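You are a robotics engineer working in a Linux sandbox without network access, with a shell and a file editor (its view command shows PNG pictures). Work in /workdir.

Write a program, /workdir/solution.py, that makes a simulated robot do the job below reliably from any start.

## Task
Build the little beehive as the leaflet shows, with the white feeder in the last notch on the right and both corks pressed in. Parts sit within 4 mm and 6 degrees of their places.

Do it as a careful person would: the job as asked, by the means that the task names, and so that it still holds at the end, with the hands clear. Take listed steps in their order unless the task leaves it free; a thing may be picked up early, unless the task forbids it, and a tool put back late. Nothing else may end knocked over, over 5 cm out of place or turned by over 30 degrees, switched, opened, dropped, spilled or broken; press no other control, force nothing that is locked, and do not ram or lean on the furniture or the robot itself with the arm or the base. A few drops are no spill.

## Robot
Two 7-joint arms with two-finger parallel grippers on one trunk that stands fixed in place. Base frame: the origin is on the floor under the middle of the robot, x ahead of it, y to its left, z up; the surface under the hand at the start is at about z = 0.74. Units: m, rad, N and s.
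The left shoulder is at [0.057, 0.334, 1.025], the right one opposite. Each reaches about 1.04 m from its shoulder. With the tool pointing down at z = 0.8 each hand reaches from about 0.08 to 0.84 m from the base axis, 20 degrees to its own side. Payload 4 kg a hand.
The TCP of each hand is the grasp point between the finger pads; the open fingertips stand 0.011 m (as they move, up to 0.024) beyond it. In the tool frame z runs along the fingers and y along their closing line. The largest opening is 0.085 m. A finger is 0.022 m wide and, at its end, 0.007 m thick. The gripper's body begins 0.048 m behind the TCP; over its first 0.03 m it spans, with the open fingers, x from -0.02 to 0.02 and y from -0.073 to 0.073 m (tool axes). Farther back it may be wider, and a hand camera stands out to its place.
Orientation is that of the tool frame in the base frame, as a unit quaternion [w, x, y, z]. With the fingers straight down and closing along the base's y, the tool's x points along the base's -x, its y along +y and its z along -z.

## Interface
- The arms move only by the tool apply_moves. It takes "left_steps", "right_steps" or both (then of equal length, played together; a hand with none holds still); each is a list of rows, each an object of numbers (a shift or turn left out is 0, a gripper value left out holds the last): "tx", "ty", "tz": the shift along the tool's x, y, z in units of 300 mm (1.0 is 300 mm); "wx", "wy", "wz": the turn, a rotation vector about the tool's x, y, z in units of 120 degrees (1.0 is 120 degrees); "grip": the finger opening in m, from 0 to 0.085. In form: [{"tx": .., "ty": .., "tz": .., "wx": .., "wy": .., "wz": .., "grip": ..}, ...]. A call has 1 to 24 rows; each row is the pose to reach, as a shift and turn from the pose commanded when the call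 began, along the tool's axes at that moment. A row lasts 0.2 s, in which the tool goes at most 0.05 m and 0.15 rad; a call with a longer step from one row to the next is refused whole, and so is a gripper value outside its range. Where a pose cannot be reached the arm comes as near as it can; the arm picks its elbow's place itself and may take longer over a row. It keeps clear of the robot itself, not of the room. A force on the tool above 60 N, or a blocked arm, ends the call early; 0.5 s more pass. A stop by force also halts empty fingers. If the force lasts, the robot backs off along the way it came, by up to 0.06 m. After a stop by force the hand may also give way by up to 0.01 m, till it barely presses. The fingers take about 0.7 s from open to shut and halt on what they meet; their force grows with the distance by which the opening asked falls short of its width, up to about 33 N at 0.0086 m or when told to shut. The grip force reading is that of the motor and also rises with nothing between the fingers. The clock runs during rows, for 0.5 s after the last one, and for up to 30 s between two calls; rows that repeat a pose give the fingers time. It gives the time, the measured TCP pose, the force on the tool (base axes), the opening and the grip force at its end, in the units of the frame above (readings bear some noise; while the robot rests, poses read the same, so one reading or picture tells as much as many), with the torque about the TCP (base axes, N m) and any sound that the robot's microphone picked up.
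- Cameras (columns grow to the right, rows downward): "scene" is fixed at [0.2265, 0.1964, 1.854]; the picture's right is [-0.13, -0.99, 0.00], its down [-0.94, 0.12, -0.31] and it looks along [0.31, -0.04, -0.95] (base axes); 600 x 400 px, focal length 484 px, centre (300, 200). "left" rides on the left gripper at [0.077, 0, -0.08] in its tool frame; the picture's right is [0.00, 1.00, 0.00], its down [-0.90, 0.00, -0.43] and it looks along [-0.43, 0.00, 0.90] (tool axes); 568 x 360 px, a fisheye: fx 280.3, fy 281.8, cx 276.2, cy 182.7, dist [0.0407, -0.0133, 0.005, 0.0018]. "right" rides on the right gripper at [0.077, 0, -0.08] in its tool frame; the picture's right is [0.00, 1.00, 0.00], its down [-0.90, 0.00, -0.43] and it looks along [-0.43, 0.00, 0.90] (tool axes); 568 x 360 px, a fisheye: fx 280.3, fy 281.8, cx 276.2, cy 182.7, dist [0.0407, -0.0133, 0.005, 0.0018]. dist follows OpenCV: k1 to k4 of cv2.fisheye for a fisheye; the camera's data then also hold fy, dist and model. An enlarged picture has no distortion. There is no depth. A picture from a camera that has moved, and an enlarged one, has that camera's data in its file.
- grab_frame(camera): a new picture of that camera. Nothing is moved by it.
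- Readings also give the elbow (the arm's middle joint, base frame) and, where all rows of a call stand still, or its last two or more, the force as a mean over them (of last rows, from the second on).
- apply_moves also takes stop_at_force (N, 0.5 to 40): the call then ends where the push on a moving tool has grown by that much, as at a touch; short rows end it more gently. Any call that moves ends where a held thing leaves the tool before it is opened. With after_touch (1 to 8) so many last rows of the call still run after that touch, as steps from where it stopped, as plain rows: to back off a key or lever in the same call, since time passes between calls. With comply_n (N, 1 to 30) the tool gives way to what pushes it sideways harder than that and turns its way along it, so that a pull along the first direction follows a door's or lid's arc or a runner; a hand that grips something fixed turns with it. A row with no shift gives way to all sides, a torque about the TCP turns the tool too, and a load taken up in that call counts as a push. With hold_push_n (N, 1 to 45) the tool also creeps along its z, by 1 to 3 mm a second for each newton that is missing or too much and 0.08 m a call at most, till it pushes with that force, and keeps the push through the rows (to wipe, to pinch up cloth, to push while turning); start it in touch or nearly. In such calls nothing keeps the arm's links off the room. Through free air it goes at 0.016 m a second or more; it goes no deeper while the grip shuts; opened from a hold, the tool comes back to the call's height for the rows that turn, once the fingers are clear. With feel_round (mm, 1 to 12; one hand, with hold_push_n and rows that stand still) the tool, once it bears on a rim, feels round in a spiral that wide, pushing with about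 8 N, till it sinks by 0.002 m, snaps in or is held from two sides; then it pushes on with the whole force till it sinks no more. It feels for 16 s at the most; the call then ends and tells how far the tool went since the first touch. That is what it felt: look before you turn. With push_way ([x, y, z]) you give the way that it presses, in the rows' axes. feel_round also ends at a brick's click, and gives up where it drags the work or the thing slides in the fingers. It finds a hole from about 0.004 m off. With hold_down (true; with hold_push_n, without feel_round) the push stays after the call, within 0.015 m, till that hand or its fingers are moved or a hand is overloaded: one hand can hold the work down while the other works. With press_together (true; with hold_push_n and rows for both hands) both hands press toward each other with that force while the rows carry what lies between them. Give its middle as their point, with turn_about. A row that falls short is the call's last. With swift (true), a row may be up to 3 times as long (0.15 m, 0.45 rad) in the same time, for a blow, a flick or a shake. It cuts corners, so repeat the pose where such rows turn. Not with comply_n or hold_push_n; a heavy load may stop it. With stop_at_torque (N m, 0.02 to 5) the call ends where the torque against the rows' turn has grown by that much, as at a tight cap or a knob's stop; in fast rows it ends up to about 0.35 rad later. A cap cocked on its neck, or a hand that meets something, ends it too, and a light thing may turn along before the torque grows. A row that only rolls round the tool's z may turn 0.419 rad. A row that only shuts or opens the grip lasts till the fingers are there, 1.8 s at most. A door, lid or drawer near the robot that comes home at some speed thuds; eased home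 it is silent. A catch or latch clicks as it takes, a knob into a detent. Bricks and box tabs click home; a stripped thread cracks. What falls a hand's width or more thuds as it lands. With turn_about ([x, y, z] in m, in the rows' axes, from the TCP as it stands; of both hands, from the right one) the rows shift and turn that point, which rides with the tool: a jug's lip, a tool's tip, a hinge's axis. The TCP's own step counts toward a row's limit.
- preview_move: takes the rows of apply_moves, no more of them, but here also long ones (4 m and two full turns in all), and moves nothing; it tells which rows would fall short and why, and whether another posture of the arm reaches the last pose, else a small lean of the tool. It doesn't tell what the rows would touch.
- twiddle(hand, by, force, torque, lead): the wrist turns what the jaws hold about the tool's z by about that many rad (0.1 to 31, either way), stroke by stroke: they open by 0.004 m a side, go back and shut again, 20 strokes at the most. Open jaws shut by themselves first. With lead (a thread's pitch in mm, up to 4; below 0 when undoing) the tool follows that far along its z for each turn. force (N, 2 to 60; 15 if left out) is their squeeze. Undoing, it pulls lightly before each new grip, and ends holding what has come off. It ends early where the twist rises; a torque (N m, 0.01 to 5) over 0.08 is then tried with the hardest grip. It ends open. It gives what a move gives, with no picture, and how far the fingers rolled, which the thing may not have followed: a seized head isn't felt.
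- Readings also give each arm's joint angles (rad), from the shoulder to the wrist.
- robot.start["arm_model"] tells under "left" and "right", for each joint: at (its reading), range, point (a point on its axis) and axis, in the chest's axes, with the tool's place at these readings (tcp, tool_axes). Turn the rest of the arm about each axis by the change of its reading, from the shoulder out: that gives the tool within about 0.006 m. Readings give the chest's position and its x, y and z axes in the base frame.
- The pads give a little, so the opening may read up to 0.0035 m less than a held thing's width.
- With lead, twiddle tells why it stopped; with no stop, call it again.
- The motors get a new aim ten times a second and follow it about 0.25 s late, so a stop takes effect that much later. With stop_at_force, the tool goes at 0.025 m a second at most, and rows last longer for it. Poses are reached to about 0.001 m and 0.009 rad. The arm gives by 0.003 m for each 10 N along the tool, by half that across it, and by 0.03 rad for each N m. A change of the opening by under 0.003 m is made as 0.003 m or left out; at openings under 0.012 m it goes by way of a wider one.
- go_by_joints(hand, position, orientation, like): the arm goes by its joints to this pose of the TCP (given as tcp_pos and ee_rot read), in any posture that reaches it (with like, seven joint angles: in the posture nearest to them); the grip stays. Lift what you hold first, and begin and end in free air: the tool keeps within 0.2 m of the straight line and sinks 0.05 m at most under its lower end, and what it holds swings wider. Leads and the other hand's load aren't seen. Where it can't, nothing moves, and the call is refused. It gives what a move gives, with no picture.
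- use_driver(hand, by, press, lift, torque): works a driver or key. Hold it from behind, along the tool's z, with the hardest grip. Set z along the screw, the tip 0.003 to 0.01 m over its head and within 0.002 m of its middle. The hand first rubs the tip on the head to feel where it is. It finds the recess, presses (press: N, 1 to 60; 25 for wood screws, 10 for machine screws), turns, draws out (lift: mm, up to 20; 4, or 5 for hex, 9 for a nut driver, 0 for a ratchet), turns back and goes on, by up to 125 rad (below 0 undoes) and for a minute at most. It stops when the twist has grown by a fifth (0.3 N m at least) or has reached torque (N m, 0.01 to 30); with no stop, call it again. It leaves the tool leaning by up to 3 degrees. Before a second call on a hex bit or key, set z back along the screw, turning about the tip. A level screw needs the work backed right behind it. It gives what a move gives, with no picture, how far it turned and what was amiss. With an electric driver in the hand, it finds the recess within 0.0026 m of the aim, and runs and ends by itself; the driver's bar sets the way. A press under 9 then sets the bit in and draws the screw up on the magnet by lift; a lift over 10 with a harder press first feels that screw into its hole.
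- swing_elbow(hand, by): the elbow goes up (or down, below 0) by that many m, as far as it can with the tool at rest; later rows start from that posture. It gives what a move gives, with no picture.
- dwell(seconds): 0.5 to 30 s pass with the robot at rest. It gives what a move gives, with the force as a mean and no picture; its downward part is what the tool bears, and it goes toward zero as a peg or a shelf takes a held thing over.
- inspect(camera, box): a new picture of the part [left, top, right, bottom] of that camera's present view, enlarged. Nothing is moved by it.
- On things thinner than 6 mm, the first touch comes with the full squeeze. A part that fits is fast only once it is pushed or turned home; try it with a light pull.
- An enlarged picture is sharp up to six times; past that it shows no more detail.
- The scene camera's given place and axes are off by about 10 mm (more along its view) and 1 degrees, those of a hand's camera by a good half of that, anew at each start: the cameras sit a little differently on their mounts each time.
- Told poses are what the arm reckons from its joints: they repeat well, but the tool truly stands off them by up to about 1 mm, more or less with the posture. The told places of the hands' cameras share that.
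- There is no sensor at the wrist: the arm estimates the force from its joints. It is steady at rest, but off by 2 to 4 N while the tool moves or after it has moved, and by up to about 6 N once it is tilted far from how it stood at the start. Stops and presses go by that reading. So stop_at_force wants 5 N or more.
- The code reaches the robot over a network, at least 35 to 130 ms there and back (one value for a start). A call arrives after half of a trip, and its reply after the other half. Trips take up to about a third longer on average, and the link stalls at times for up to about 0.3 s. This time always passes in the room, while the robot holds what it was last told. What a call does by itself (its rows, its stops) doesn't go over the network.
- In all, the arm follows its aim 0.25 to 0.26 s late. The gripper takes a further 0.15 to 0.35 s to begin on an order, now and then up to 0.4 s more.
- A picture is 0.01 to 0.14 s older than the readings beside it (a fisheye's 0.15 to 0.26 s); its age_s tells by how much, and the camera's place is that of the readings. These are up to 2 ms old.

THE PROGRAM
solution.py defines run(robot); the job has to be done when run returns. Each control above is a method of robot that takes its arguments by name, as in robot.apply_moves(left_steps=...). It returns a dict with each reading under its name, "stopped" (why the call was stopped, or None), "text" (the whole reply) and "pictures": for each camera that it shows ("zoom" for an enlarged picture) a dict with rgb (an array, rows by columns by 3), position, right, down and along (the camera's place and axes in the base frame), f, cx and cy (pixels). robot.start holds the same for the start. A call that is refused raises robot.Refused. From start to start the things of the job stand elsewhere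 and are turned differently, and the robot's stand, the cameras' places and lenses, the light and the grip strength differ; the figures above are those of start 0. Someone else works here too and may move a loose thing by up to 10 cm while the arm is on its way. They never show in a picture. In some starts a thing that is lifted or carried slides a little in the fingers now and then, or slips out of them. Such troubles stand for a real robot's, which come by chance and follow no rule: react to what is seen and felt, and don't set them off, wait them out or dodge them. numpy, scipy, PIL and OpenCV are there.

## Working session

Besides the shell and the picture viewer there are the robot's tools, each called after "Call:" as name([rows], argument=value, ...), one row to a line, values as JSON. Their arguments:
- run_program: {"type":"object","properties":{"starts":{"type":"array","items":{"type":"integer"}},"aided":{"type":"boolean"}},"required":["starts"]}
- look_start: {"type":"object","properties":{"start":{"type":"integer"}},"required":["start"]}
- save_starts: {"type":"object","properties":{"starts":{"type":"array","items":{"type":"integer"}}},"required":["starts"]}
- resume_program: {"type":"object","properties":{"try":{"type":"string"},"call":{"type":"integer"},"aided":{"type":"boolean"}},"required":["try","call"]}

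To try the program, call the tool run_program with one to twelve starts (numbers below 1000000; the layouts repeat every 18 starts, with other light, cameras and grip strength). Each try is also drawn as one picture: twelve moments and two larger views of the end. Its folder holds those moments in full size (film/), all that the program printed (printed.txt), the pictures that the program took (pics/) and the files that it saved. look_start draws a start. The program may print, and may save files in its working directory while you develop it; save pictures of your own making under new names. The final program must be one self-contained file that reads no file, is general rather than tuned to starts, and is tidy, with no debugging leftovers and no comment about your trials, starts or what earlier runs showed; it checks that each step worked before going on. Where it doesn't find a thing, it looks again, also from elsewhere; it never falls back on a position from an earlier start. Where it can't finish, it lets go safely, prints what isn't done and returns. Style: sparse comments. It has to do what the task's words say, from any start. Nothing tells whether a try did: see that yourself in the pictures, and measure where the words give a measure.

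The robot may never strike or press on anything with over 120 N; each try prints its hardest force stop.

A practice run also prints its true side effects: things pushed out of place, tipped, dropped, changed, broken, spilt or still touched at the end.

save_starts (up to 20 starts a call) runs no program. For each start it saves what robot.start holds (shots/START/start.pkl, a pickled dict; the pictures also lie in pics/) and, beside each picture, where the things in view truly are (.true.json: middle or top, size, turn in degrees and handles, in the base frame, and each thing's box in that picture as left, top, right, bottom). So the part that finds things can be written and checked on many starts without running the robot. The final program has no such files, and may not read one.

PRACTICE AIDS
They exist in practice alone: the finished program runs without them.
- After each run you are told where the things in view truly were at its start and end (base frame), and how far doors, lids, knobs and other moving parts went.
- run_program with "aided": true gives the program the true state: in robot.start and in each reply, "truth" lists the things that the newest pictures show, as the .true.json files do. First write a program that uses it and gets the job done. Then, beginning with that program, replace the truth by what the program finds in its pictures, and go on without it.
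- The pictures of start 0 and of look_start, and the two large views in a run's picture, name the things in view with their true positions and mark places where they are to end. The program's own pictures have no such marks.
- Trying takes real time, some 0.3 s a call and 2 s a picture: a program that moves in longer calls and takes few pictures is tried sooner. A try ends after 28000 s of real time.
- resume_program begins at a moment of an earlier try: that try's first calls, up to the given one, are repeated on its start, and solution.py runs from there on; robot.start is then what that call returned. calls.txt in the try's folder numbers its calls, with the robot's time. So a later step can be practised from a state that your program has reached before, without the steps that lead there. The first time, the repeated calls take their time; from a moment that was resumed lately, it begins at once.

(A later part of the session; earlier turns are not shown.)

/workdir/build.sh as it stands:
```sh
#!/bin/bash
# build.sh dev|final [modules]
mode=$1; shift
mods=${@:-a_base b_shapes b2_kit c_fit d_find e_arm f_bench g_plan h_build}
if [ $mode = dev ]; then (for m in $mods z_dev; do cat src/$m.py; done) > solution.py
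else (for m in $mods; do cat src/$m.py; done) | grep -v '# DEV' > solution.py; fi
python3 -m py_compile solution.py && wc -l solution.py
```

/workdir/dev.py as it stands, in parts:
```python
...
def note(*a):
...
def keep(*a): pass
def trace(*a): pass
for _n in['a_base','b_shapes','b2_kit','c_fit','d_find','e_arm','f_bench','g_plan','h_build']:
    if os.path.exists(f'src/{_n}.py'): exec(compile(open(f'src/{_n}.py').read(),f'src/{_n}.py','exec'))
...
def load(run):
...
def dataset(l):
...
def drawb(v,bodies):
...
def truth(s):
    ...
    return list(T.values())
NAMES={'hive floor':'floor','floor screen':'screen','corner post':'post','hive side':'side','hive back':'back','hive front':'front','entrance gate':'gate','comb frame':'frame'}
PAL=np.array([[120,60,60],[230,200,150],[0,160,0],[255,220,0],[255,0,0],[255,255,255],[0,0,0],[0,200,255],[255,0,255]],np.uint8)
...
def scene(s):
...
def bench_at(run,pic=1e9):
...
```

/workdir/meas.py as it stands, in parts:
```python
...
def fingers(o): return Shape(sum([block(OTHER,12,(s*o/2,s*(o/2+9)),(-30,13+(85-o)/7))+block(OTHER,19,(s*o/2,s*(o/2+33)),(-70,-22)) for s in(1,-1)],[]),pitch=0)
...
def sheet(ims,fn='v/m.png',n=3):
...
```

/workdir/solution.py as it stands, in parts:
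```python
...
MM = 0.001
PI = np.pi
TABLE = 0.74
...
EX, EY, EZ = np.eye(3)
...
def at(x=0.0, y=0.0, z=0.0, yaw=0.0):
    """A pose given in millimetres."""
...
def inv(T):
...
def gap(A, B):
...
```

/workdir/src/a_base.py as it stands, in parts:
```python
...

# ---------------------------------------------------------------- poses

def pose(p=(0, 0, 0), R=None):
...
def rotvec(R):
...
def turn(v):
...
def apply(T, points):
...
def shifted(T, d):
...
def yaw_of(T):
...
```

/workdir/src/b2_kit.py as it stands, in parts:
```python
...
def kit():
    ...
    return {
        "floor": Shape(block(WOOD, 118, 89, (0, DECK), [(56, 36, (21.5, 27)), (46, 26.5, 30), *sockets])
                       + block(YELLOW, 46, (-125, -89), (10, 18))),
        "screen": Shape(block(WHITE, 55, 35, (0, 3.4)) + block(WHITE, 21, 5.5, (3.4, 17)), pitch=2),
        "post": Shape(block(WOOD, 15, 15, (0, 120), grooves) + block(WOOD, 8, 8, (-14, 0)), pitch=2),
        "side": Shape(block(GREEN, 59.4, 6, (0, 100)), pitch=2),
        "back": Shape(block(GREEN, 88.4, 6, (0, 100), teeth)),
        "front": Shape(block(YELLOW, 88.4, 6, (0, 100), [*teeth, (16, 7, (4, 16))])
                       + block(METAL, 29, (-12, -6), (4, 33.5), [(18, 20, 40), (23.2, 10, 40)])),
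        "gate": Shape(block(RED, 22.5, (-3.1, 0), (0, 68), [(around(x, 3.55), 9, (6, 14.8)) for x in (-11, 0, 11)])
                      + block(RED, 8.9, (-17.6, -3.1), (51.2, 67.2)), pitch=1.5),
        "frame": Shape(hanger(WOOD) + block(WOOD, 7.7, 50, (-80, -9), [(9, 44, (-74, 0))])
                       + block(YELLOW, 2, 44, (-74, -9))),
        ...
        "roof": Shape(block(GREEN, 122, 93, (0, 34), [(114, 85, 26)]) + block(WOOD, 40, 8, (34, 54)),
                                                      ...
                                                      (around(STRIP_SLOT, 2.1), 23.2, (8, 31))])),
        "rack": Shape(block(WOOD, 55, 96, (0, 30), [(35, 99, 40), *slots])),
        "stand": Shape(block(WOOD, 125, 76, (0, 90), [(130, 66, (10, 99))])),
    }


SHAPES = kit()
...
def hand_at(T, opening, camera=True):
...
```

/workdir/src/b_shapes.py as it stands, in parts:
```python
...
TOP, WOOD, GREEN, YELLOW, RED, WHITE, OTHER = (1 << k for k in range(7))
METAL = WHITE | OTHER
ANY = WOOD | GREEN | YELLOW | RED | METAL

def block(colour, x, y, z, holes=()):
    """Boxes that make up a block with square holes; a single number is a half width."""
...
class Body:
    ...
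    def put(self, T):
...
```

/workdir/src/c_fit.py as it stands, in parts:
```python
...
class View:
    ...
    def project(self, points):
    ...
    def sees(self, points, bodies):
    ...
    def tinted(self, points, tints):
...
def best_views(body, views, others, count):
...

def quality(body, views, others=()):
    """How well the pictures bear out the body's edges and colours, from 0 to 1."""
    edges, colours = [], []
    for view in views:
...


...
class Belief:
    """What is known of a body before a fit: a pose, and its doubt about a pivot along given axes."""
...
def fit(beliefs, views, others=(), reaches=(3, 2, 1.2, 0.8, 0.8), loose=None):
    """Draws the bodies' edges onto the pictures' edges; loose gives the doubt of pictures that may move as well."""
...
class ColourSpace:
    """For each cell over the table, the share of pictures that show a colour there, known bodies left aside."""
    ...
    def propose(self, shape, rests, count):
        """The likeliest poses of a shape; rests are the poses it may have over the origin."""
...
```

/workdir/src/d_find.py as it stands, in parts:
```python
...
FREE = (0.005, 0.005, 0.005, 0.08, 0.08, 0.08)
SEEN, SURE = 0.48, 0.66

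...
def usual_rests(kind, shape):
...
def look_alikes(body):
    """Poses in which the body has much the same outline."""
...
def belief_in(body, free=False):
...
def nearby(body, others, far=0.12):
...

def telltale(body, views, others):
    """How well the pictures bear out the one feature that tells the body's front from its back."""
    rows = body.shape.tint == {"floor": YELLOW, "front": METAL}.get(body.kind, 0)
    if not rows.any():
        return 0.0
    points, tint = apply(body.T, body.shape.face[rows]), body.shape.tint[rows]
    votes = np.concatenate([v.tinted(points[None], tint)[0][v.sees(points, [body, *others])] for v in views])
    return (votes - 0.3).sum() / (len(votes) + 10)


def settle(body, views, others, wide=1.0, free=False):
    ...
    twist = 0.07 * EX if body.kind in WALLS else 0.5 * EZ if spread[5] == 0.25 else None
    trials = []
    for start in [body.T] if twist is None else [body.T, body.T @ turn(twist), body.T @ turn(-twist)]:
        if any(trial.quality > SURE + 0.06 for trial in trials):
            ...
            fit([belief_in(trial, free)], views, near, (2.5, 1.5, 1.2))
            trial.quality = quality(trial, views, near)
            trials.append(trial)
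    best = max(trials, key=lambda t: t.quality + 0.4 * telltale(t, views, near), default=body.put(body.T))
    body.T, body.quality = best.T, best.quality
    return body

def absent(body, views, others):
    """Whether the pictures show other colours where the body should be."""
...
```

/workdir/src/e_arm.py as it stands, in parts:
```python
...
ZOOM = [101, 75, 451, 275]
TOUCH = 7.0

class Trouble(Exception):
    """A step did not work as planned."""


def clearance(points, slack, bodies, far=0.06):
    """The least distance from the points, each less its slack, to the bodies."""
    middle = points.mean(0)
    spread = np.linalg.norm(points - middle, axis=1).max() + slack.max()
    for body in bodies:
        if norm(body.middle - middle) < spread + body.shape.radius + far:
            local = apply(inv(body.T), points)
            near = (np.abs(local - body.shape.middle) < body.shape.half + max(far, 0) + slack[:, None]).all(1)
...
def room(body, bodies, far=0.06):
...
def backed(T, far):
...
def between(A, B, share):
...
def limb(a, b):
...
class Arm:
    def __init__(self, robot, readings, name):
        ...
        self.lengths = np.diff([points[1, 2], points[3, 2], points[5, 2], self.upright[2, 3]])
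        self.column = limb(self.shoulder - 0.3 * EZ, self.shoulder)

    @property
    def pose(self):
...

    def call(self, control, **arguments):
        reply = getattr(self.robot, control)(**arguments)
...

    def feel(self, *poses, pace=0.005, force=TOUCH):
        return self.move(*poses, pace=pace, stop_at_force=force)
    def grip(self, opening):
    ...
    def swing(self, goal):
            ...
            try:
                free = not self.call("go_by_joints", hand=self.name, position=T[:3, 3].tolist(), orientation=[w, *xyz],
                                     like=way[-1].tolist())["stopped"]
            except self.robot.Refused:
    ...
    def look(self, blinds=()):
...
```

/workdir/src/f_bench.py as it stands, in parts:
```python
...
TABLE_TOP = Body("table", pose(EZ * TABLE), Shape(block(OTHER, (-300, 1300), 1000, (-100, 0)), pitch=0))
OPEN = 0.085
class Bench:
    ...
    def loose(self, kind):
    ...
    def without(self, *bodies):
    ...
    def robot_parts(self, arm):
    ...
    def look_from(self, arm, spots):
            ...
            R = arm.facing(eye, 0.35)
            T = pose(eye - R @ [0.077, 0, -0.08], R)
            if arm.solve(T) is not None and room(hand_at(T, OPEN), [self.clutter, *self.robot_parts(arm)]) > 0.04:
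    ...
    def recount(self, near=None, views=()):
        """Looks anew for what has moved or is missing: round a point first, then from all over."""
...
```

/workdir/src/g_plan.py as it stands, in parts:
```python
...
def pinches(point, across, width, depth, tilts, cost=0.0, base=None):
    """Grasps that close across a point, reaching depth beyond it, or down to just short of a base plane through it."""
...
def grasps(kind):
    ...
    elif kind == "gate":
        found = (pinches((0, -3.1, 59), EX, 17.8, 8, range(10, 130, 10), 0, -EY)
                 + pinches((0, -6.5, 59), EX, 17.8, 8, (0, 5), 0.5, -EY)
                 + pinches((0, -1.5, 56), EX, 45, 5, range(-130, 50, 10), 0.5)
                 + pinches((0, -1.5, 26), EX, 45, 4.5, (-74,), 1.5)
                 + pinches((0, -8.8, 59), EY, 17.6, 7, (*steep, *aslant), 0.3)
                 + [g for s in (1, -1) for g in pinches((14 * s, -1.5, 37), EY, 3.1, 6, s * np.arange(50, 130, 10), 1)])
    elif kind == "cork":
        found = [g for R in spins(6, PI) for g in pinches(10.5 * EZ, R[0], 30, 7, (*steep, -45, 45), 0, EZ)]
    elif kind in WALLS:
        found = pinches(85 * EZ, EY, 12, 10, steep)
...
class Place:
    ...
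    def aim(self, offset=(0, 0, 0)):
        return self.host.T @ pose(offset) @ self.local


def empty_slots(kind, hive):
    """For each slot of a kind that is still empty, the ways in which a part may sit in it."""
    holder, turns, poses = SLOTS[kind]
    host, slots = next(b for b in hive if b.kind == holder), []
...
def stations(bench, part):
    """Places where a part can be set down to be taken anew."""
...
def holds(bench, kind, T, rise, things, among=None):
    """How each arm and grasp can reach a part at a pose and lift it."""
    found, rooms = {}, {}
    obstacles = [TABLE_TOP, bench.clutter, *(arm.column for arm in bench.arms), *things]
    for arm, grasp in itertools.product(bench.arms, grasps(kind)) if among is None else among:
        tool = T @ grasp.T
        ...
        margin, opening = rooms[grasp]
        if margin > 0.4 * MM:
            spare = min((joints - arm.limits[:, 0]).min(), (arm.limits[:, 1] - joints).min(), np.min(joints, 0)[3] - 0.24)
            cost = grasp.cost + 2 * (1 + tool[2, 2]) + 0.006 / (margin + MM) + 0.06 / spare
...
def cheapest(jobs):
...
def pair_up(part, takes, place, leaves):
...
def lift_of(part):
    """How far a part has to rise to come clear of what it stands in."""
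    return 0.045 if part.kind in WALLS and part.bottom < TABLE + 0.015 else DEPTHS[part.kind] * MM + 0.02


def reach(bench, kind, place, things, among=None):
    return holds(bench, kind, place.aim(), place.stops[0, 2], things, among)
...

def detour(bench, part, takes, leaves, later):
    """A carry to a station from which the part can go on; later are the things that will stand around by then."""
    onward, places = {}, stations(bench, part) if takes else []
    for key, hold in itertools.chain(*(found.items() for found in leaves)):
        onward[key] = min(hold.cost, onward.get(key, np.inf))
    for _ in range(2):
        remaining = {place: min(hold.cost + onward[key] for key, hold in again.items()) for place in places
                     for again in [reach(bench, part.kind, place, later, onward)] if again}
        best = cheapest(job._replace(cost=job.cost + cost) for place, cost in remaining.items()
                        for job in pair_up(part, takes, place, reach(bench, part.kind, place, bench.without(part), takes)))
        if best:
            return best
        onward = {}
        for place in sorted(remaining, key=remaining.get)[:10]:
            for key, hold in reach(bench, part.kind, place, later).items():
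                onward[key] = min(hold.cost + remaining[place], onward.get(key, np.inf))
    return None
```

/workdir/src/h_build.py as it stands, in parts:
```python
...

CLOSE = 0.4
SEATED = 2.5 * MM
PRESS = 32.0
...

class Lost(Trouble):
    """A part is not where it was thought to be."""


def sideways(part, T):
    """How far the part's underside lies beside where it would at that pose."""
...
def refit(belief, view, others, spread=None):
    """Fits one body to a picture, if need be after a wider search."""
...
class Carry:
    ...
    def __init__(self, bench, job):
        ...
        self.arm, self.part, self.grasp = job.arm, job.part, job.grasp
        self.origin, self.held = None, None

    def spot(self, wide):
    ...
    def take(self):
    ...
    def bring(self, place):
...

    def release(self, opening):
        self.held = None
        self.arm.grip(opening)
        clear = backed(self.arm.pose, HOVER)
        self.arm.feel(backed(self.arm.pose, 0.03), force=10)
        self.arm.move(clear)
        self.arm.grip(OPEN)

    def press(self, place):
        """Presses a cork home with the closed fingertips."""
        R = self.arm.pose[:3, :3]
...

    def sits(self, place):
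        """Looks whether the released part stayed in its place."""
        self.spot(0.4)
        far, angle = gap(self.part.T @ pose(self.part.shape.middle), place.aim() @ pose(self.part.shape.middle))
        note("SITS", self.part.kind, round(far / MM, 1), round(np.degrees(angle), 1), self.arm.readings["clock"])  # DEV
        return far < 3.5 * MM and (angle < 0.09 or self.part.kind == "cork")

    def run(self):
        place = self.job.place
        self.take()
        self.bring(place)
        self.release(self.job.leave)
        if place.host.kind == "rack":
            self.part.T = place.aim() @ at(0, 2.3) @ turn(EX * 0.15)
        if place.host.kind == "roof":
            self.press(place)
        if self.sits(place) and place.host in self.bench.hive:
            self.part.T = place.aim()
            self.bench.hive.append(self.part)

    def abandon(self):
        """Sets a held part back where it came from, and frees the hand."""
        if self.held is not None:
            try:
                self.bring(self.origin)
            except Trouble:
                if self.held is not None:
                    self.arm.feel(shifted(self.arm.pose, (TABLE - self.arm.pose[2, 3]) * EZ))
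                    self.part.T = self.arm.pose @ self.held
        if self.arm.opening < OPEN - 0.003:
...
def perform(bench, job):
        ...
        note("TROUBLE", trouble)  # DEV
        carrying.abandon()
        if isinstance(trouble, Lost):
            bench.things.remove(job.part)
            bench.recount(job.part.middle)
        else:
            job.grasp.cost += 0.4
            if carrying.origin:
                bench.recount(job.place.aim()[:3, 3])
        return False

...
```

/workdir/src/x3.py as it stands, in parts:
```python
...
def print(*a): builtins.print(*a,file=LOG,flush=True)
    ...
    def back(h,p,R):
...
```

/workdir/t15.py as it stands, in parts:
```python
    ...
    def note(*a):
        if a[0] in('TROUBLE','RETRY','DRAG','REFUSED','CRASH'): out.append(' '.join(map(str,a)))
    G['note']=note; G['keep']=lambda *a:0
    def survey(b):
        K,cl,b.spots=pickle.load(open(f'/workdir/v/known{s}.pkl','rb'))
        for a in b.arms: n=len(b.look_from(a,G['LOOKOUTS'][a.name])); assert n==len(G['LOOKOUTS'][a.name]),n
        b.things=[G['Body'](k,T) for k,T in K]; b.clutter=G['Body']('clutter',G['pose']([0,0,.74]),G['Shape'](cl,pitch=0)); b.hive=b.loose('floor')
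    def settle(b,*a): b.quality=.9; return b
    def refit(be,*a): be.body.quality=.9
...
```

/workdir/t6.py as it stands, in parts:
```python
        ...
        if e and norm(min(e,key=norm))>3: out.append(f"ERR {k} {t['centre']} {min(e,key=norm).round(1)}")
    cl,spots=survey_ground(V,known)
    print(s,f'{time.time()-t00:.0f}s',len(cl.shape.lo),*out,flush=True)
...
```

```bash
cd /workdir; cat > ed.py <<'EOF'
def sub(f,a,b,n=1):
    p=f'/workdir/src/{f}.py'; s=open(p).read()
    assert s.count(a)>=1,(f,a[:60])
    assert n==0 or s.count(a)==n,(f,s.count(a),a[:60])
    open(p,'w').write(s.replace(a,b))
def cut(f,a,z,b):
    "replace from a up to (not including) z"
    p=f'/workdir/src/{f}.py'; s=open(p).read(); assert s.count(a)==1,(f,s.count(a),a)
    i=s.index(a); j=s.index(z,i+1) if z else len(s)
    open(p,'w').write(s[:i]+b+s[j:])
EOF
python3 - <<'EOF'
import sys; sys.path.insert(0,'/workdir')
from ed import *
sub('e_arm','''        self.column = limb(self.shoulder - 0.3 * EZ, self.shoulder)
''','''        self.column = limb(self.shoulder - 0.3 * EZ, self.shoulder)
        self.commanded = self.pose
''')
cut('e_arm','    def call(self, control','    def feel(','''    def call(self, control, goal=None, **arguments):
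        reply = getattr(self.robot, control)(**arguments)
        self.readings.update(reply)
        trace(self, control, arguments, reply)  # DEV
        if goal is not None:
            # The measured pose scatters round the commanded one, from which the next rows count.
            reached = not reply["stopped"] and max(gap(goal, self.pose) / np.array([0.003, 0.03])) < 1
            self.commanded = between(goal, self.pose, 0.3 if reached else 1)
        if "left the tool" in (reply.get("stopped") or ""):
            raise Slipped("a part slipped out")
        return reply

    def move(self, *poses, pace=0.045, **options):
        """Goes straight from pose to pose; tells whether nothing stopped it."""
        way = [self.commanded]
        for T in poses:
            start, (far, angle) = way[-1], gap(way[-1], T)
            if far > 0.6:
                raise Trouble("too far for a straight move")
            count = int(max(far / pace, angle / 0.13)) + 1
            way += [between(start, T, (k + 1) / count) for k in range(count)]
        for leg in (way[k:k + 24] for k in range(1, len(way), 24)):
            rows = [dict(zip(("tx", "ty", "tz", "wx", "wy", "wz"), np.r_[D[:3, 3] / 0.3, rotvec(D) * 1.5 / PI].tolist()))
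                    for D in inv(self.commanded) @ leg]
            if self.call("apply_moves", leg[-1], **{f"{self.name}_steps": rows}, **options)["stopped"]:
                return False
        return True

''')
sub('e_arm','''self.call("go_by_joints", hand=self.name, position=T[:3, 3].tolist(), orientation=[w, *xyz],
                                     like''','''self.call("go_by_joints", T, hand=self.name, position=T[:3, 3].tolist(),
                                     orientation=[w, *xyz], like''')
sub('e_arm','''    """A step did not work as planned."""
''','''    """A step did not work as planned."""


class Lost(Trouble):
    """A part is not where it was thought to be."""


class Slipped(Lost):
    """A part has left the fingers."""
''')
sub('h_build','''class Lost(Trouble):
    """A part is not where it was thought to be."""


''','')
EOF
grep -h "left the tool" runs/012_start2/log.txt | head -2; python3 - <<'EOF'
import pickle
s=pickle.load(open('/workdir/shots/0/start.pkl','rb')); print(list(s)); print(s.get('stopped'))
EOF
```

```text
   #171 339s/337 l jgo [ 674.4  305.5 1071.7] F [ 1.  -8.9  0.6] o 0.0 q [ 0.02  0.83 -0.02  0.5  -0.    1.81  0.56] STOP stopped (left hand): the held thing left the tool; the comma
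['stopped', 'text', 'clock', 'left_tcp_pos', 'left_ee_rot', 'left_contact_force', 'left_ft_torque', 'left_opening', 'left_grip_force', 'left_joint angles', 'left_elbow', 'right_tcp_pos', 'right_ee_rot', 'right_contact_force', 'right_ft_torque', 'right_opening', 'right_grip_force', 'right_joint angles', 'right_elbow', 'chest position', 'chest axes', 'pictures', 'arm_model']
None
```

```bash
cd /workdir; python3 - <<'EOF'
import sys; sys.path.insert(0,'/workdir')
from ed import *
sub('c_fit','''def quality(body, views, others=()):
    """How well the pictures bear out the body's edges and colours, from 0 to 1."""
''','''def evidence(body, views, others):
    """How well the pictures bear out each of the body's edge points, from 0 to 1; less where its colours are wrong."""
''')
sub('c_fit','''        return 0.0
    edges = np.concatenate(edges)
    return edges.sum() / (len(edges) + 8) * min(1, np.concatenate(colours).mean() / 0.8)
''','''        return np.zeros(0)
    return np.concatenate(edges) * min(1, np.concatenate(colours).mean() / 0.8)


def quality(body, views, others=()):
    marks = evidence(body, views, others)
    return marks.sum() / (len(marks) + 8)
''')
sub('b2_kit','block(METAL, 29','block(YELLOW | WOOD, 29')
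sub('b_shapes','''METAL = WHITE | OTHER
ANY = WOOD | GREEN | YELLOW | RED | METAL''','ANY = WOOD | GREEN | YELLOW | RED | WHITE | OTHER')
EOF
cat > t16.py <<'EOF'
exec(open('dev.py').read())
for s in map(int,sys.argv[1:]):
    V=dataset(s); K,cl,sp=scene(s); f=[b for b in K if b.kind=='front'][0]; near=nearby(f,K); vs=best_views(f,V,near,5)
    t=[t for t in truth(s) if t['name']=='hive front']
    out=[]
    for T in look_alikes(f):
        b=f.put(T); fit([belief_in(b)],vs,near,(2.5,1.5,1.2)); m=evidence(b,vs,near); ma=evidence(b,V,near)
        out.append(f"yaw {np.degrees(yaw_of(T)):5.0f} q {quality(b,vs,near):.3f} sup {(m-.3).sum():6.1f} all {(ma-.3).sum():6.1f}")
    print(s,[x.get('turn') or x.get('yaw') or list(x) for x in t],*out,flush=True)
EOF
timeout 500 python3 t16.py $(seq 0 17)
```

```text
0 [-95.0] yaw   -94 q 0.703 sup  583.8 all  579.2 yaw    86 q 0.692 sup  534.3 all  529.2
1 [-92.0] yaw   -92 q 0.783 sup  647.6 all  699.4 yaw    88 q 0.730 sup  591.3 all  635.8
2 [-80.0] yaw   -80 q 0.836 sup  459.8 all  521.4 yaw   100 q 0.799 sup  429.0 all  491.7
3 [-96.0] yaw   -96 q 0.798 sup  534.3 all  574.0 yaw    84 q 0.763 sup  491.2 all  531.6
4 [-91.0] yaw   -91 q 0.786 sup  619.3 all  664.0 yaw    89 q 0.751 sup  554.4 all  601.5
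5 [-93.0] yaw   -93 q 0.756 sup  411.2 all  458.4 yaw    87 q 0.712 sup  383.8 all  424.7
6 [-101.0] yaw  -101 q 0.824 sup  359.5 all  393.1 yaw    79 q 0.778 sup  340.4 all  370.0
7 [-99.0] yaw   -98 q 0.784 sup  501.7 all  581.7 yaw    82 q 0.761 sup  460.3 all  539.7
8 [-88.0] yaw   -88 q 0.742 sup  428.6 all  490.9 yaw    92 q 0.700 sup  402.6 all  460.4
9 [-91.0] yaw   -91 q 0.787 sup  299.2 all  364.7 yaw    89 q 0.768 sup  279.7 all  346.6
10 [-105.0] yaw  -105 q 0.763 sup  593.0 all  611.6 yaw    75 q 0.734 sup  542.1 all  558.8
11 [-87.0] yaw   -87 q 0.810 sup  219.6 all  249.4 yaw    93 q 0.820 sup  206.8 all  233.6
12 [-94.0] yaw   -94 q 0.812 sup  317.0 all  334.4 yaw    86 q 0.772 sup  297.7 all  314.5
13 [-91.0] yaw   -91 q 0.875 sup  235.8 all  236.6 yaw    89 q 0.859 sup  222.8 all  224.3
14 [-91.0] yaw   -91 q 0.838 sup  322.9 all  359.8 yaw    89 q 0.803 sup  307.5 all  342.8
15 [-96.0] yaw   -96 q 0.777 sup  587.6 all  607.8 yaw    84 q 0.721 sup  522.9 all  545.7
16 [-80.0] yaw   -80 q 0.745 sup  510.3 all  587.5 yaw   100 q 0.728 sup  476.5 all  552.8
17 [-118.0] yaw  -118 q 0.767 sup  449.2 all  500.6 yaw    62 q 0.743 sup  402.2 all  453.2
```

```bash
cd /workdir; python3 - <<'EOF'
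import sys; sys.path.insert(0,'/workdir')
from ed import *
cut('d_find','def telltale(','def settle(','''def telltale(body, views, others):
    """How well the pictures bear out the landing board, which tells the floor's front from its back."""
    if body.kind != "floor":
        return 0.0
    points = apply(body.T, SHAPES["floor"].face[SHAPES["floor"].tint == YELLOW])
    votes = np.concatenate([v.tinted(points[None], YELLOW)[0][v.sees(points, [body, *others])] for v in views])
    return (votes - 0.3).sum() / (len(votes) + 10)


''')
sub('d_find','''            trial.quality = quality(trial, views, near)
            trials.append(trial)
    best = max(trials, key=lambda t: t.quality + 0.4 * telltale(t, views, near), default=body.put(body.T))
''','''            marks = evidence(trial, views, near)
            trial.quality = marks.sum() / (len(marks) + 8)
            trials[trial] = (marks + 0.4 * telltale(trial, views, near) - 0.4).sum()
    best = max(trials, key=lambda t: (t.quality > CLOSE, trials[t]), default=body.put(body.T))
''')
sub('d_find','''    trials = []
    for start in''','''    trials = {}
    for start in''')
sub('d_find','SEEN, SURE = 0.48, 0.66','CLOSE, SEEN, SURE = 0.4, 0.48, 0.66')
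sub('h_build','CLOSE = 0.4\n','')
EOF
sed -i 's/^    cl,spots=survey_ground/    for t in truth(s):\n        k=NAMES.get(t["name"])\n        if k in("post","front","floor"):\n            for b in known:\n                if b.kind==k and norm(b.middle-t["centre"])<.01 and b.T[2,2]>.9 and abs(wrap(yaw_of(b.T)+PI*(k=="post")-np.radians(t["turn"] if "turn" in t else t["yaw"])))>.2: out.append(f"YAW {k} {b.quality:.2f}")\n    cl,spots=survey_ground/' t6.py; mkdir -p v/old; cp v/known*.pkl v/old/; (timeout 570 python3 t6.py 0 1 2 3 4 5 6 7 8 > /tmp/a.txt 2>&1 &  timeout 570 python3 t6.py 9 10 11 12 13 14 15 16 17 > /tmp/b.txt 2>&1; wait); cat /tmp/a.txt /tmp/b.txt
```

```text
0 26s 42
1 29s 43 side:67/60
2 28s 42
3 25s 4
4 24s 5
5 28s 33
6 38s 47
7 25s 44 feeder:59
8 24s 4
9 25s 43
10 27s 42
11 27s 44
12 29s 42 MISS-feeder
13 43s 42 MISS-post ERR post [0.221, 0.367, 0.807] [159.6 136.8   0.6]
14 39s 43 back:58
15 24s 4 feeder:52
16 26s 43
17 22s 43 frame:61/63/71/73/71
```

```bash
cd /workdir; python3 - <<'EOF'
import pickle,collections
for s in (12,13):
    for d in('v/old','v'):
        K=pickle.load(open(f'{d}/known{s}.pkl','rb'))[0]; print(s,d,len(K),[T[:3,3].round(3) for k,T in K if k==('feeder' if s==12 else 'post')])
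EOF
timeout 200 python3 t6.py 12 | tail -25
```

```text
12 v/old 22 []
12 v 22 []
13 v/old 23 [array([0.593, 0.366, 0.754]), array([0.602, 0.505, 0.754]), array([0.381, 0.504, 0.755]), array([0.221, 0.367, 0.754])]
13 v 22 [array([0.593, 0.366, 0.754]), array([0.602, 0.505, 0.754]), array([0.381, 0.504, 0.755])]
search floor [0.8]
search roof [0.81]
search screen [0.88]
search stand [0.75]
search feeder [0.42]
search front [0.66]
search rack [0.25, 0.27]
search back [0.74]
search side [0.71, 0.77]
search strip [0.84]
search gate [0.28, 0.23, 0.61, 0.62]
search post [0.81, 0.84, 0.79, 0.83]
search cork [0.89, 0.91]
search rack [0.42, 0.73]
search feeder [0.43, 0.2]
12 29s 42 MISS-feeder
```

```bash
cd /workdir; cat > t17.py <<'EOF'
exec(open('dev.py').read())
s=13; V=dataset(s); K,cl,sp=scene(s)
T=[T for k,T in pickle.load(open(f'v/old/known{s}.pkl','rb'))[0] if k=='post'][3]; b=Body('post',T)
vs=best_views(b,V,K,5); print([V.index(v) for v in vs],quality(b,vs,K))
space=ColourSpace(V,K,{WOOD})
for P in space.propose(b.shape,usual_rests('post',b.shape),5):
    t=settle(Body('post',P),V,K); print(Body('post',P).middle,P[2,2].round(1),t.quality,t.middle)
sheet([drawb(v,K+[b]) for v in vs])
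EOF
timeout 200 python3 t17.py
```

```text
[5] 0.15797008472701982
[0.22 0.37 0.81] 1.0 0.809374509426885 [0.22 0.37 0.81]
[0.9  0.3  0.76] 0.0 0.0 [0.9  0.3  0.76]
[0.9  0.16 0.76] 0.0 0.28248457725472803 [0.91 0.14 0.76]
[0.9  0.19 0.76] 0.0 0.0 [0.9  0.19 0.76]
[0.9  0.24 0.76] 0.0 0.0 [0.9  0.24 0.76]
```

View /workdir/v/m.png

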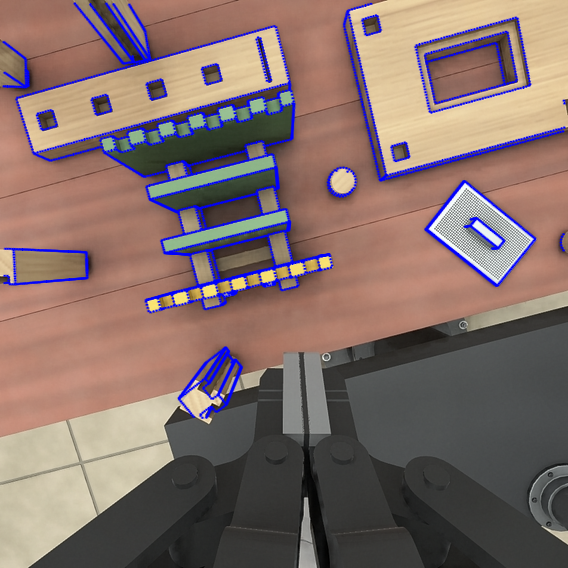

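```bash
cd /workdir; cp v/old/known*.pkl v/; python3 - <<'EOF'
import sys; sys.path.insert(0,'/workdir')
from ed import *
sub('g_plan','''    obstacles = [TABLE_TOP, bench.clutter, *(arm.column for arm in bench.arms), *things]
''','''    obstacles, robot_parts = [TABLE_TOP, bench.clutter, *things], lru_cache(None)(bench.robot_parts)
''')
sub('g_plan','''        if margin > 0.4 * MM:
''','''        if margin > 0.4 * MM and all(room(hand_at(P, OPEN), robot_parts(arm)) > 0.022 for P in way):
''')
sub('g_plan','''        found = (pinches((0, -3.1, 59), EX, 17.8, 8, range(10, 130, 10), 0, -EY)
                 + pinches((0, -6.5, 59), EX, 17.8, 8, (0, 5), 0.5, -EY)
                 + pinches((0, -1.5, 56), EX, 45, 5, range(-130, 50, 10), 0.5)
                 + pinches((0, -1.5, 26), EX, 45, 4.5, (-74,), 1.5)
                 + pinches((0, -8.8, 59), EY, 17.6, 7, (*steep, *aslant), 0.3)
                 + [g for''','''        found = (pinches((0, -3.1, 59), EX, 17.8, 8, range(10, 130, 10), 0, -EY)
                 + pinches((0, -6.5, 59), EX, 17.8, 8, (0, 5), 0.5, -EY))
        for grasp in found:
            # From behind the gate, the front wall would hide its rails.
            grasp.cost += 2 * (apply(grasp.T, LENS)[1] > -0.02)
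        found += (pinches((0, -1.5, 56), EX, 45, 5, range(-130, 50, 10), 0.5)
                  + pinches((0, -1.5, 26), EX, 45, 4.5, (-74,), 1.5)
                  + pinches((0, -8.8, 59), EY, 17.6, 7, (*steep, *aslant), 0.3)
                  + [g for''')
sub('e_arm','TOUCH = 7.0','LENS = np.array([0.077, 0, -0.08])\nTOUCH = 7.0')
sub('f_bench','R @ [0.077, 0, -0.08]','R @ LENS')
cut('h_build','    def release(','    def press(','''    def release(self, opening):
        self.held = None
        self.arm.grip(opening)
        if room(hand_at(self.arm.pose, OPEN), [TABLE_TOP, *self.bench.things]) < 0.05:
            clear = backed(self.arm.pose, HOVER)
            self.arm.feel(backed(self.arm.pose, 0.03), force=10)
            self.arm.move(clear)
        self.arm.grip(OPEN)

''')
cut('h_build','    def sits(','    def abandon(','''    def sits(self, place):
        """Looks whether the released part stayed in its place, the right way round."""
        part, aim = self.part, place.aim()
        view, others = self.bench.look(self.arm), self.bench.without(part)
        if absent(part.put(aim), [view], others):
            raise Lost(f"the {part.kind} did not stay in its place")
        trials = [part.put(T) for T in (look_alikes(part.put(aim))[:4] if part.kind in ("post", "front") else [aim])]
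        for trial in trials:
            refit(Belief(trial, (0.002, 0.002, 0.002, 0.01, 0.01, 0.02)), view, others)
        part.T = max(trials, key=lambda t: (evidence(t, [view], others) - 0.4).sum() + 8 * (t is trials[0])).T
        far, angle = gap(part.T, aim)
        note("SITS", self.part.kind, round(far / MM, 1), round(np.degrees(angle), 1), self.arm.readings["clock"], [round(t.quality, 2) for t in trials])  # DEV
        keep("scene", [(b.kind, b.T) for b in self.bench.things])  # DEV
        return far < 3.5 * MM and angle < 0.09

    def run(self):
        place = self.job.place
        self.take()
        self.bring(place)
        self.release(self.job.leave)
        if place.host.kind == "rack" and self.part.kind == "gate":
            self.part.T = place.aim() @ at(0, 2.3) @ turn(EX * 0.15)
        if place.host.kind == "roof":
            self.press(place)
        if place.host in self.bench.hive and self.sits(place):
            self.part.T = place.aim()
            self.bench.hive.append(self.part)

''')
sub('h_build','''            self.held = None
            raise Lost(f"the {self.part.kind} slipped out")''','''            raise Slipped(f"the {self.part.kind} slipped out")''')
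cut('h_build','    def abandon(','# ------','''    def holding(self):
        return self.held is not None and self.arm.opening > 0.5 * self.grasp.width

    def abandon(self):
        """Sets a held part back where it came from, and frees the hand."""
        with contextlib.suppress(Trouble):
            if self.holding():
                self.bring(self.origin)
                self.release(self.job.take)
        with contextlib.suppress(Trouble):
            if self.holding():
                self.arm.feel(shifted(self.arm.pose, (TABLE - self.arm.pose[2, 3]) * EZ))
                self.part.T = self.arm.pose @ self.held
        if self.arm.opening < OPEN - 0.003:
            self.release(self.job.take)


''')
sub('h_build','''        carrying.abandon()
        if isinstance(trouble, Lost):
            bench.things.remove(job.part)
            bench.recount(job.part.middle)
        else:
''','''        if isinstance(trouble, Lost):
            last = job.arm.pose[:3, 3] if isinstance(trouble, Slipped) else job.part.middle
            bench.things.remove(job.part)
            carrying.release(job.take)
            bench.recount(last)
        else:
            carrying.abandon()
''')
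EOF
cat > t18.py <<'EOF'
exec(open('dev.py').read())
r,b=bench_at('012_start8'); rk=b.loose('rack')[0]
V=[r.view(i) for i in range(len(r.files)-45,len(r.files))]
vs=best_views(rk,V,[],2); ims=[]
for v in vs:
    im=drawb(v,[rk])
    for y in range(-80,81,20):
        for z,c in((10,(255,255,0)),):
            u=v.project(apply(rk.T,np.array([0,y,z])*MM)); cv2.circle(im,tuple(u.round().astype(int)),2,c,-1)
    ims.append(im)
sheet(ims)
EOF
timeout 100 python3 t18.py
```

```text
(no output)
```

View /workdir/v/m.png

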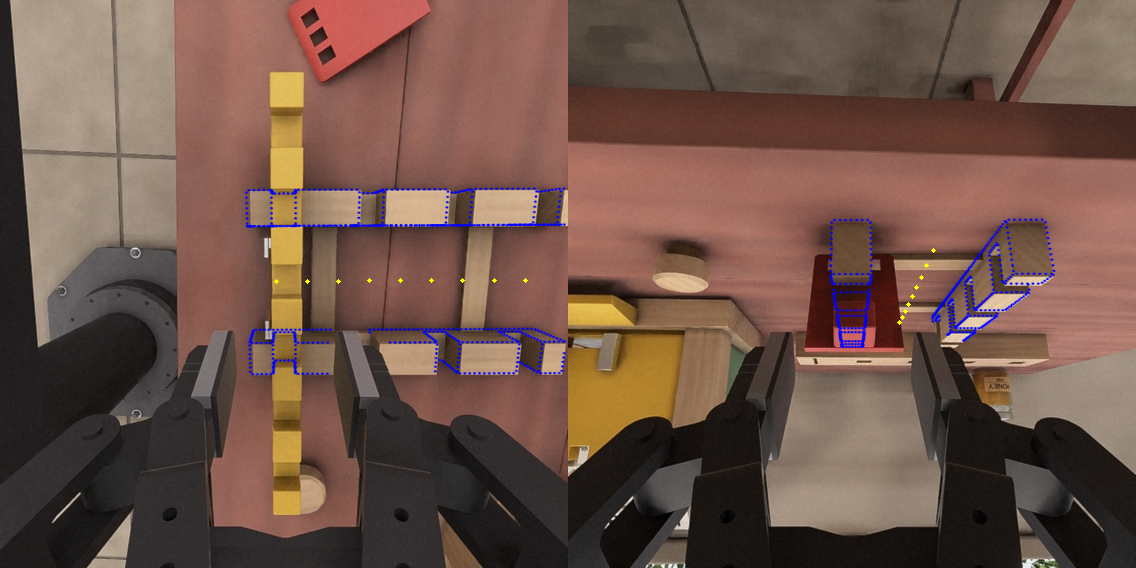

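```bash
cd /workdir; python3 - <<'EOF'
import sys; sys.path.insert(0,'/workdir')
from ed import *
sub('b2_kit','block(YELLOW | WOOD, 29','block(YELLOW | WOOD | WHITE, 29')
sub('b2_kit','''[(35, 99, 40), *slots])),''','''[(35, 99, 40), *slots]) + block(WOOD, 35, 58, (0, 6), [(40, 42, 9)])),''')
EOF
./build.sh dev; (timeout 400 python3 t15.py 7 13 > /tmp/a.txt 2>&1 & timeout 400 python3 t15.py 14 9 >/tmp/b.txt 2>&1; wait); tail -20 /tmp/a.txt /tmp/b.txt 2>/dev/null || (tail -n 20 /tmp/a.txt; tail -n 20 /tmp/b.txt)
```

```text
1881 solution.py
The hive is built.
7 772 51 {}
Stopped: too many tries with the gate. Not set in: 1 x gate, 5 x frame, 1 x feeder, 1 x roof, 2 x cork.
13 712 56 {}
Stopped: too many tries with the gate. Not set in: 1 x gate, 5 x frame, 1 x feeder, 1 x roof, 2 x cork.
14 688 59 {}
The hive is built.
9 803 65 {}
```

```bash
cd /workdir; sed -i "s/        if a\[0\] in('TROUBLE'/        if os.environ.get('V') and a[0]=='JOB': print(*a)\n        if a[0] in('TROUBLE'/" t15.py; V=1 timeout 300 python3 t15.py 14 | tail -14; cat t12.py
```

```text
JOB gate [0.659 0.57  0.744] to rack left 5.5 0.045 [23. 35.]
JOB gate [0.399 0.342 0.775] to rack right 4.7 0.0176 [28. 21.]
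JOB gate [0.399 0.342 0.775] to rack right 4.7 0.0176 [28. 21.]
JOB gate [0.399 0.342 0.775] to rack right 4.7 0.0176 [28. 21.]
JOB gate [0.399 0.342 0.775] to rack right 4.7 0.0176 [28. 21.]
JOB gate [0.399 0.342 0.775] to rack right 4.7 0.0176 [28. 21.]
JOB gate [0.399 0.342 0.775] to rack right 4.7 0.0176 [28. 21.]
JOB gate [0.399 0.342 0.775] to rack right 4.7 0.0176 [28. 21.]
JOB gate [0.399 0.342 0.775] to rack right 4.7 0.0176 [28. 21.]
JOB gate [0.399 0.342 0.775] to rack right 4.7 0.0176 [28. 21.]
JOB gate [0.399 0.342 0.775] to rack right 4.7 0.0176 [28. 21.]
JOB gate [0.399 0.342 0.775] to rack right 4.7 0.0176 [28. 21.]
Stopped: too many tries with the gate. Not set in: 1 x gate, 5 x frame, 1 x feeder, 1 x roof, 2 x cork.
14 688 60 {}
exec(open('dev.py').read())
import types
def ghosts(b):
    g=[Body(k,b.hive[0].T@T) for k in('post',*WALLS) for T in SLOTS[k][2]]
    return g,[x for x in b.things if x.kind not in('screen','post','gate',*WALLS)]+g
def tl(T): return int(round(np.degrees(np.arccos(-T[2,2]))))
for s in map(int,sys.argv[1:]):
    b=Bench(types.SimpleNamespace(start=pickle.load(open(f'shots/{s}/start.pkl','rb'))))
    b.things,b.clutter,b.spots=scene(s); b.hive=b.loose('floor'); out=[]; t0=time.time()
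    def do(job,slots):
        fin=any(job.place in sl for sl in slots)
        if job.cost>3.5 and job.part.kind not in HANGERS or not fin or job.cost>7: out.append(f"{job.part.kind}{'' if fin else '>'+job.place.host.kind}:{job.arm.name[0]}{job.cost:.1f}[{tl(job.part.T@job.grasp.T)},{tl(job.place.aim()@job.grasp.T)},w{job.grasp.width*1000:.0f}+{(job.take-job.grasp.width)*1000:.0f}]")
        job.part.T=job.place.aim()
        if fin: b.hive.append(job.part)
    g,later=ghosts(b); sl=empty_slots('gate',g)
    gate=b.loose('gate')[0]
    job=detour(b,gate,holds(b,'gate',gate.T,lift_of(gate),b.without(gate)),[reach(b,'gate',sl[0][0],later)],later)
    if job and (s==12 or not holds(b,'gate',gate.T,lift_of(gate),later)): do(job,sl)
    else: out.append(f'early:{job and round(job.cost,1)}')
    for kind in SLOTS:
        for n in range(9):
            sl=empty_slots(kind,b.hive)
            if not sl: break
            job=b.loose(kind) and plan(b,b.loose(kind),sl[:1] if kind=='frame' else sl)
            if not job or job.cost>50 and n>4+0*n or job.cost>50 and kind!='post' and n>0: out.append('FAIL-'+kind); break
            do(job,sl)
    print(s,f'{time.time()-t0:.0f}s',*out,flush=True)
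```

```bash
cd /workdir; for s in 2 7 8 14; do echo == $s; grep -E '^(JOB gate|spot gate|SITS gate|TROUBLE)' runs/012_start$s/log.txt | head -14 | cut -c1-110; done
```

```text
== 2
TROUBLE the arm was stopped on its way
TROUBLE the post is not where it was
JOB gate [0.729 0.048 0.743] to table right 8.2 0.045 [16. 16.]
spot gate 0.88 [ 0.1 -0.4  0.4] [ 1.1 -0.1  0.4]
spot gate 0.88 [ 0.4  0.2 -0.3] [-0.1 -0.5 -0.4]
spot gate 0.86 [-0.  -0.  -1.1] [ 0.8  0.3 -0.2]
SITS gate 0.2 0.3 715.2
JOB gate [0.356 0.146 0.744] to rack right 5.0 0.045 [24. 35.]
spot gate 0.86 [ 0.9  0.1 -2.2] [ 0.4  0.3 -0.1]
spot gate 0.91 [-0.4 -0.5  1.4] [-0.3  0.   0.1]
spot gate 0.81 [-0.8  0.8 -0.3] [-0.9  2.5 -0.2]
SITS gate 4.7 11.2 764.3
JOB gate [0.433 0.281 0.774] to front left 3.0 0.0178 [36. 10.]
spot gate 0.82 [-1.5 -1.3  0.7] [0.1 0.6 0.4]
== 7
JOB gate [0.762 0.467 0.744] to rack left 5.0 0.045 [34. 25.]
spot gate 0.89 [ 0.1 -0.4  0. ] [-0.3  0.3  0.1]
spot gate 0.9 [ 0.  -0.4 -0.1] [-0.1 -0.   0. ]
spot gate 0.85 [-0.  -0.5 -0.7] [-0.4 -2.  -0. ]
SITS gate 4.9 10.6 617.5
JOB gate [0.419 0.314 0.774] to front right 3.7 0.0178 [31.  5.]
TROUBLE no free way for the arm
JOB gate [0.419 0.314 0.774] to front right 3.7 0.0178 [31.  5.]
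TROUBLE no free way for the arm
JOB gate [0.419 0.314 0.774] to front right 4.5 0.0178 [31.  5.]
TROUBLE no free way for the arm
JOB gate [0.419 0.314 0.774] to front right 4.5 0.0178 [31.  5.]
TROUBLE no free way for the arm
JOB gate [0.419 0.314 0.774] to front right 5.3 0.0178 [31.  5.]
== 8
JOB gate [0.408 0.415 0.742] to rack left 5.7 0.045 [34. 25.]
spot gate 0.82 [-1.6 -0.1 -0.3] [0.5 0.1 0.3]
spot gate 0.84 [-0.3  0.6  0.1] [ 0.1 -0.1 -0.2]
spot gate 0.76 [ 0.1  1.2 -1.8] [ 0.2 -2.2  0. ]
SITS gate 6.0 10.8 682.4
JOB gate [0.358 0.214 0.772] to front right 2.3 0.0178 [46. 20.]
spot gate 0.82 [2.5 0.6 2.4] [ 0.  -1.1 -0.1]
spot gate 0.85 [-0.4 -0.1 -0.3] [-0.3  0.6  0.5]
spot gate 0.78 [-3.2 -0.5  0.2] [   3.9    0.4 -179.4]
SITS gate 14.8 179.6 739.5
== 14
JOB gate [0.659 0.571 0.744] to rack left 5.1 0.045 [34. 25.]
spot gate 0.9 [-0.1 -1.5 -0.9] [-0.3  0.  -0. ]
spot gate 0.91 [-0.  -0.1 -0.1] [-0.1 -0.1 -0. ]
spot gate 0.84 [-0.1  0.2 -1.3] [-0.3 -1.1  0.4]
SITS gate 4.9 9.7 728.9
JOB gate [0.447 0.34  0.774] to front right 2.9 0.0178 [35. 10.]
TROUBLE no free way for the arm
JOB gate [0.447 0.34  0.774] to front right 2.9 0.0178 [35. 10.]
TROUBLE no free way for the arm
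JOB gate [0.447 0.34  0.774] to front right 3.7 0.0178 [35. 10.]
TROUBLE no free way for the arm
JOB gate [0.447 0.34  0.774] to front right 3.7 0.0178 [35. 10.]
TROUBLE no free way for the arm
JOB gate [0.447 0.34  0.774] to front right 3.8 0.0178 [30.  5.]
```

```bash
cd /workdir; python3 - <<'EOF'
import sys; sys.path.insert(0,'/workdir')
from ed import *
sub('g_plan','''        return self.host.T @ pose(offset) @ self.local
''','''        return self.host.T @ pose(offset) @ self.local

    def rest(self, kind):
        """The part's pose once it is let go: the gate leans over in the rack's wide slots."""
        return self.aim() @ (at(0, 2.3) @ turn(EX * 0.18) if (kind, self.host.kind) == ("gate", "rack") else np.eye(4))
''')
cut('g_plan','def detour(',None,'''def detour(bench, part, takes, leaves, later):
    """A carry to a station from which the part can go on; later are the things that will stand around by then."""
    def again(place, among=None):
        return holds(bench, part.kind, place.rest(part.kind), lift_of(part), later, among)
    onward = {}
    places = [p for p in (stations(bench, part) if takes else []) if max(gap(p.rest(part.kind), part.T) / np.array([0.01, 0.3])) > 1]
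    for key, hold in itertools.chain(*(found.items() for found in leaves)):
        onward[key] = min(hold.cost, onward.get(key, np.inf))
    for _ in range(2):
        remaining = {place: min(hold.cost + onward[key] for key, hold in found.items())
                     for place in places for found in [again(place, onward)] if found}
        best = cheapest(job._replace(cost=job.cost + cost) for place, cost in remaining.items()
                        for job in pair_up(part, takes, place, reach(bench, part.kind, place, bench.without(part), takes)))
        if best:
            return best
        onward = {}
        for place in sorted(remaining, key=remaining.get)[:10]:
            for key, hold in again(place).items():
                onward[key] = min(hold.cost + remaining[place], onward.get(key, np.inf))
    return None


''')
sub('h_build','''        if place.host.kind == "rack" and self.part.kind == "gate":
            self.part.T = place.aim() @ at(0, 2.3) @ turn(EX * 0.15)
''','''        self.part.T = place.rest(self.part.kind)
''')
EOF
./build.sh dev; (timeout 570 python3 t15.py 13 0 1 2 3 4 5 6 > /tmp/a.txt 2>&1 & timeout 570 python3 t15.py 14 8 10 11 12 15 16 17 >/tmp/b.txt 2>&1; wait); cat /tmp/a.txt /tmp/b.txt | grep -v 'is built' | cut -c1-250
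```

```text
1887 solution.py
13 834 53 {}
0 788 48 {}
1 858 64 {}
2 845 75 {}
Stopped: a gate was not found. Not set in: 1 x gate, 5 x frame, 1 x feeder, 1 x roof, 2 x cork.
3 407 21 {'DRAG [-0.012 -0.022  0.   ]': 1}
4 847 40 {}
5 877 54 {}
6 875 63 {}
14 811 50 {}
8 824 47 {}
10 837 56 {}
11 818 73 {}
Stopped: a feeder was not found. Not set in: 1 x feeder, 1 x roof, 2 x cork.
12 696 34 {}
SHORT left [0.502 0.217 1.021] [ 0.202  0.864 -0.009  0.783 -0.067  2.042 -0.126]
15 877 55 {}
Stopped: a gate was not found. Not set in: 1 x gate, 5 x frame, 1 x feeder, 1 x roof, 2 x cork.
16 382 21 {'DRAG [0.025 0.    0.   ]': 1}
17 873 61 {}
```

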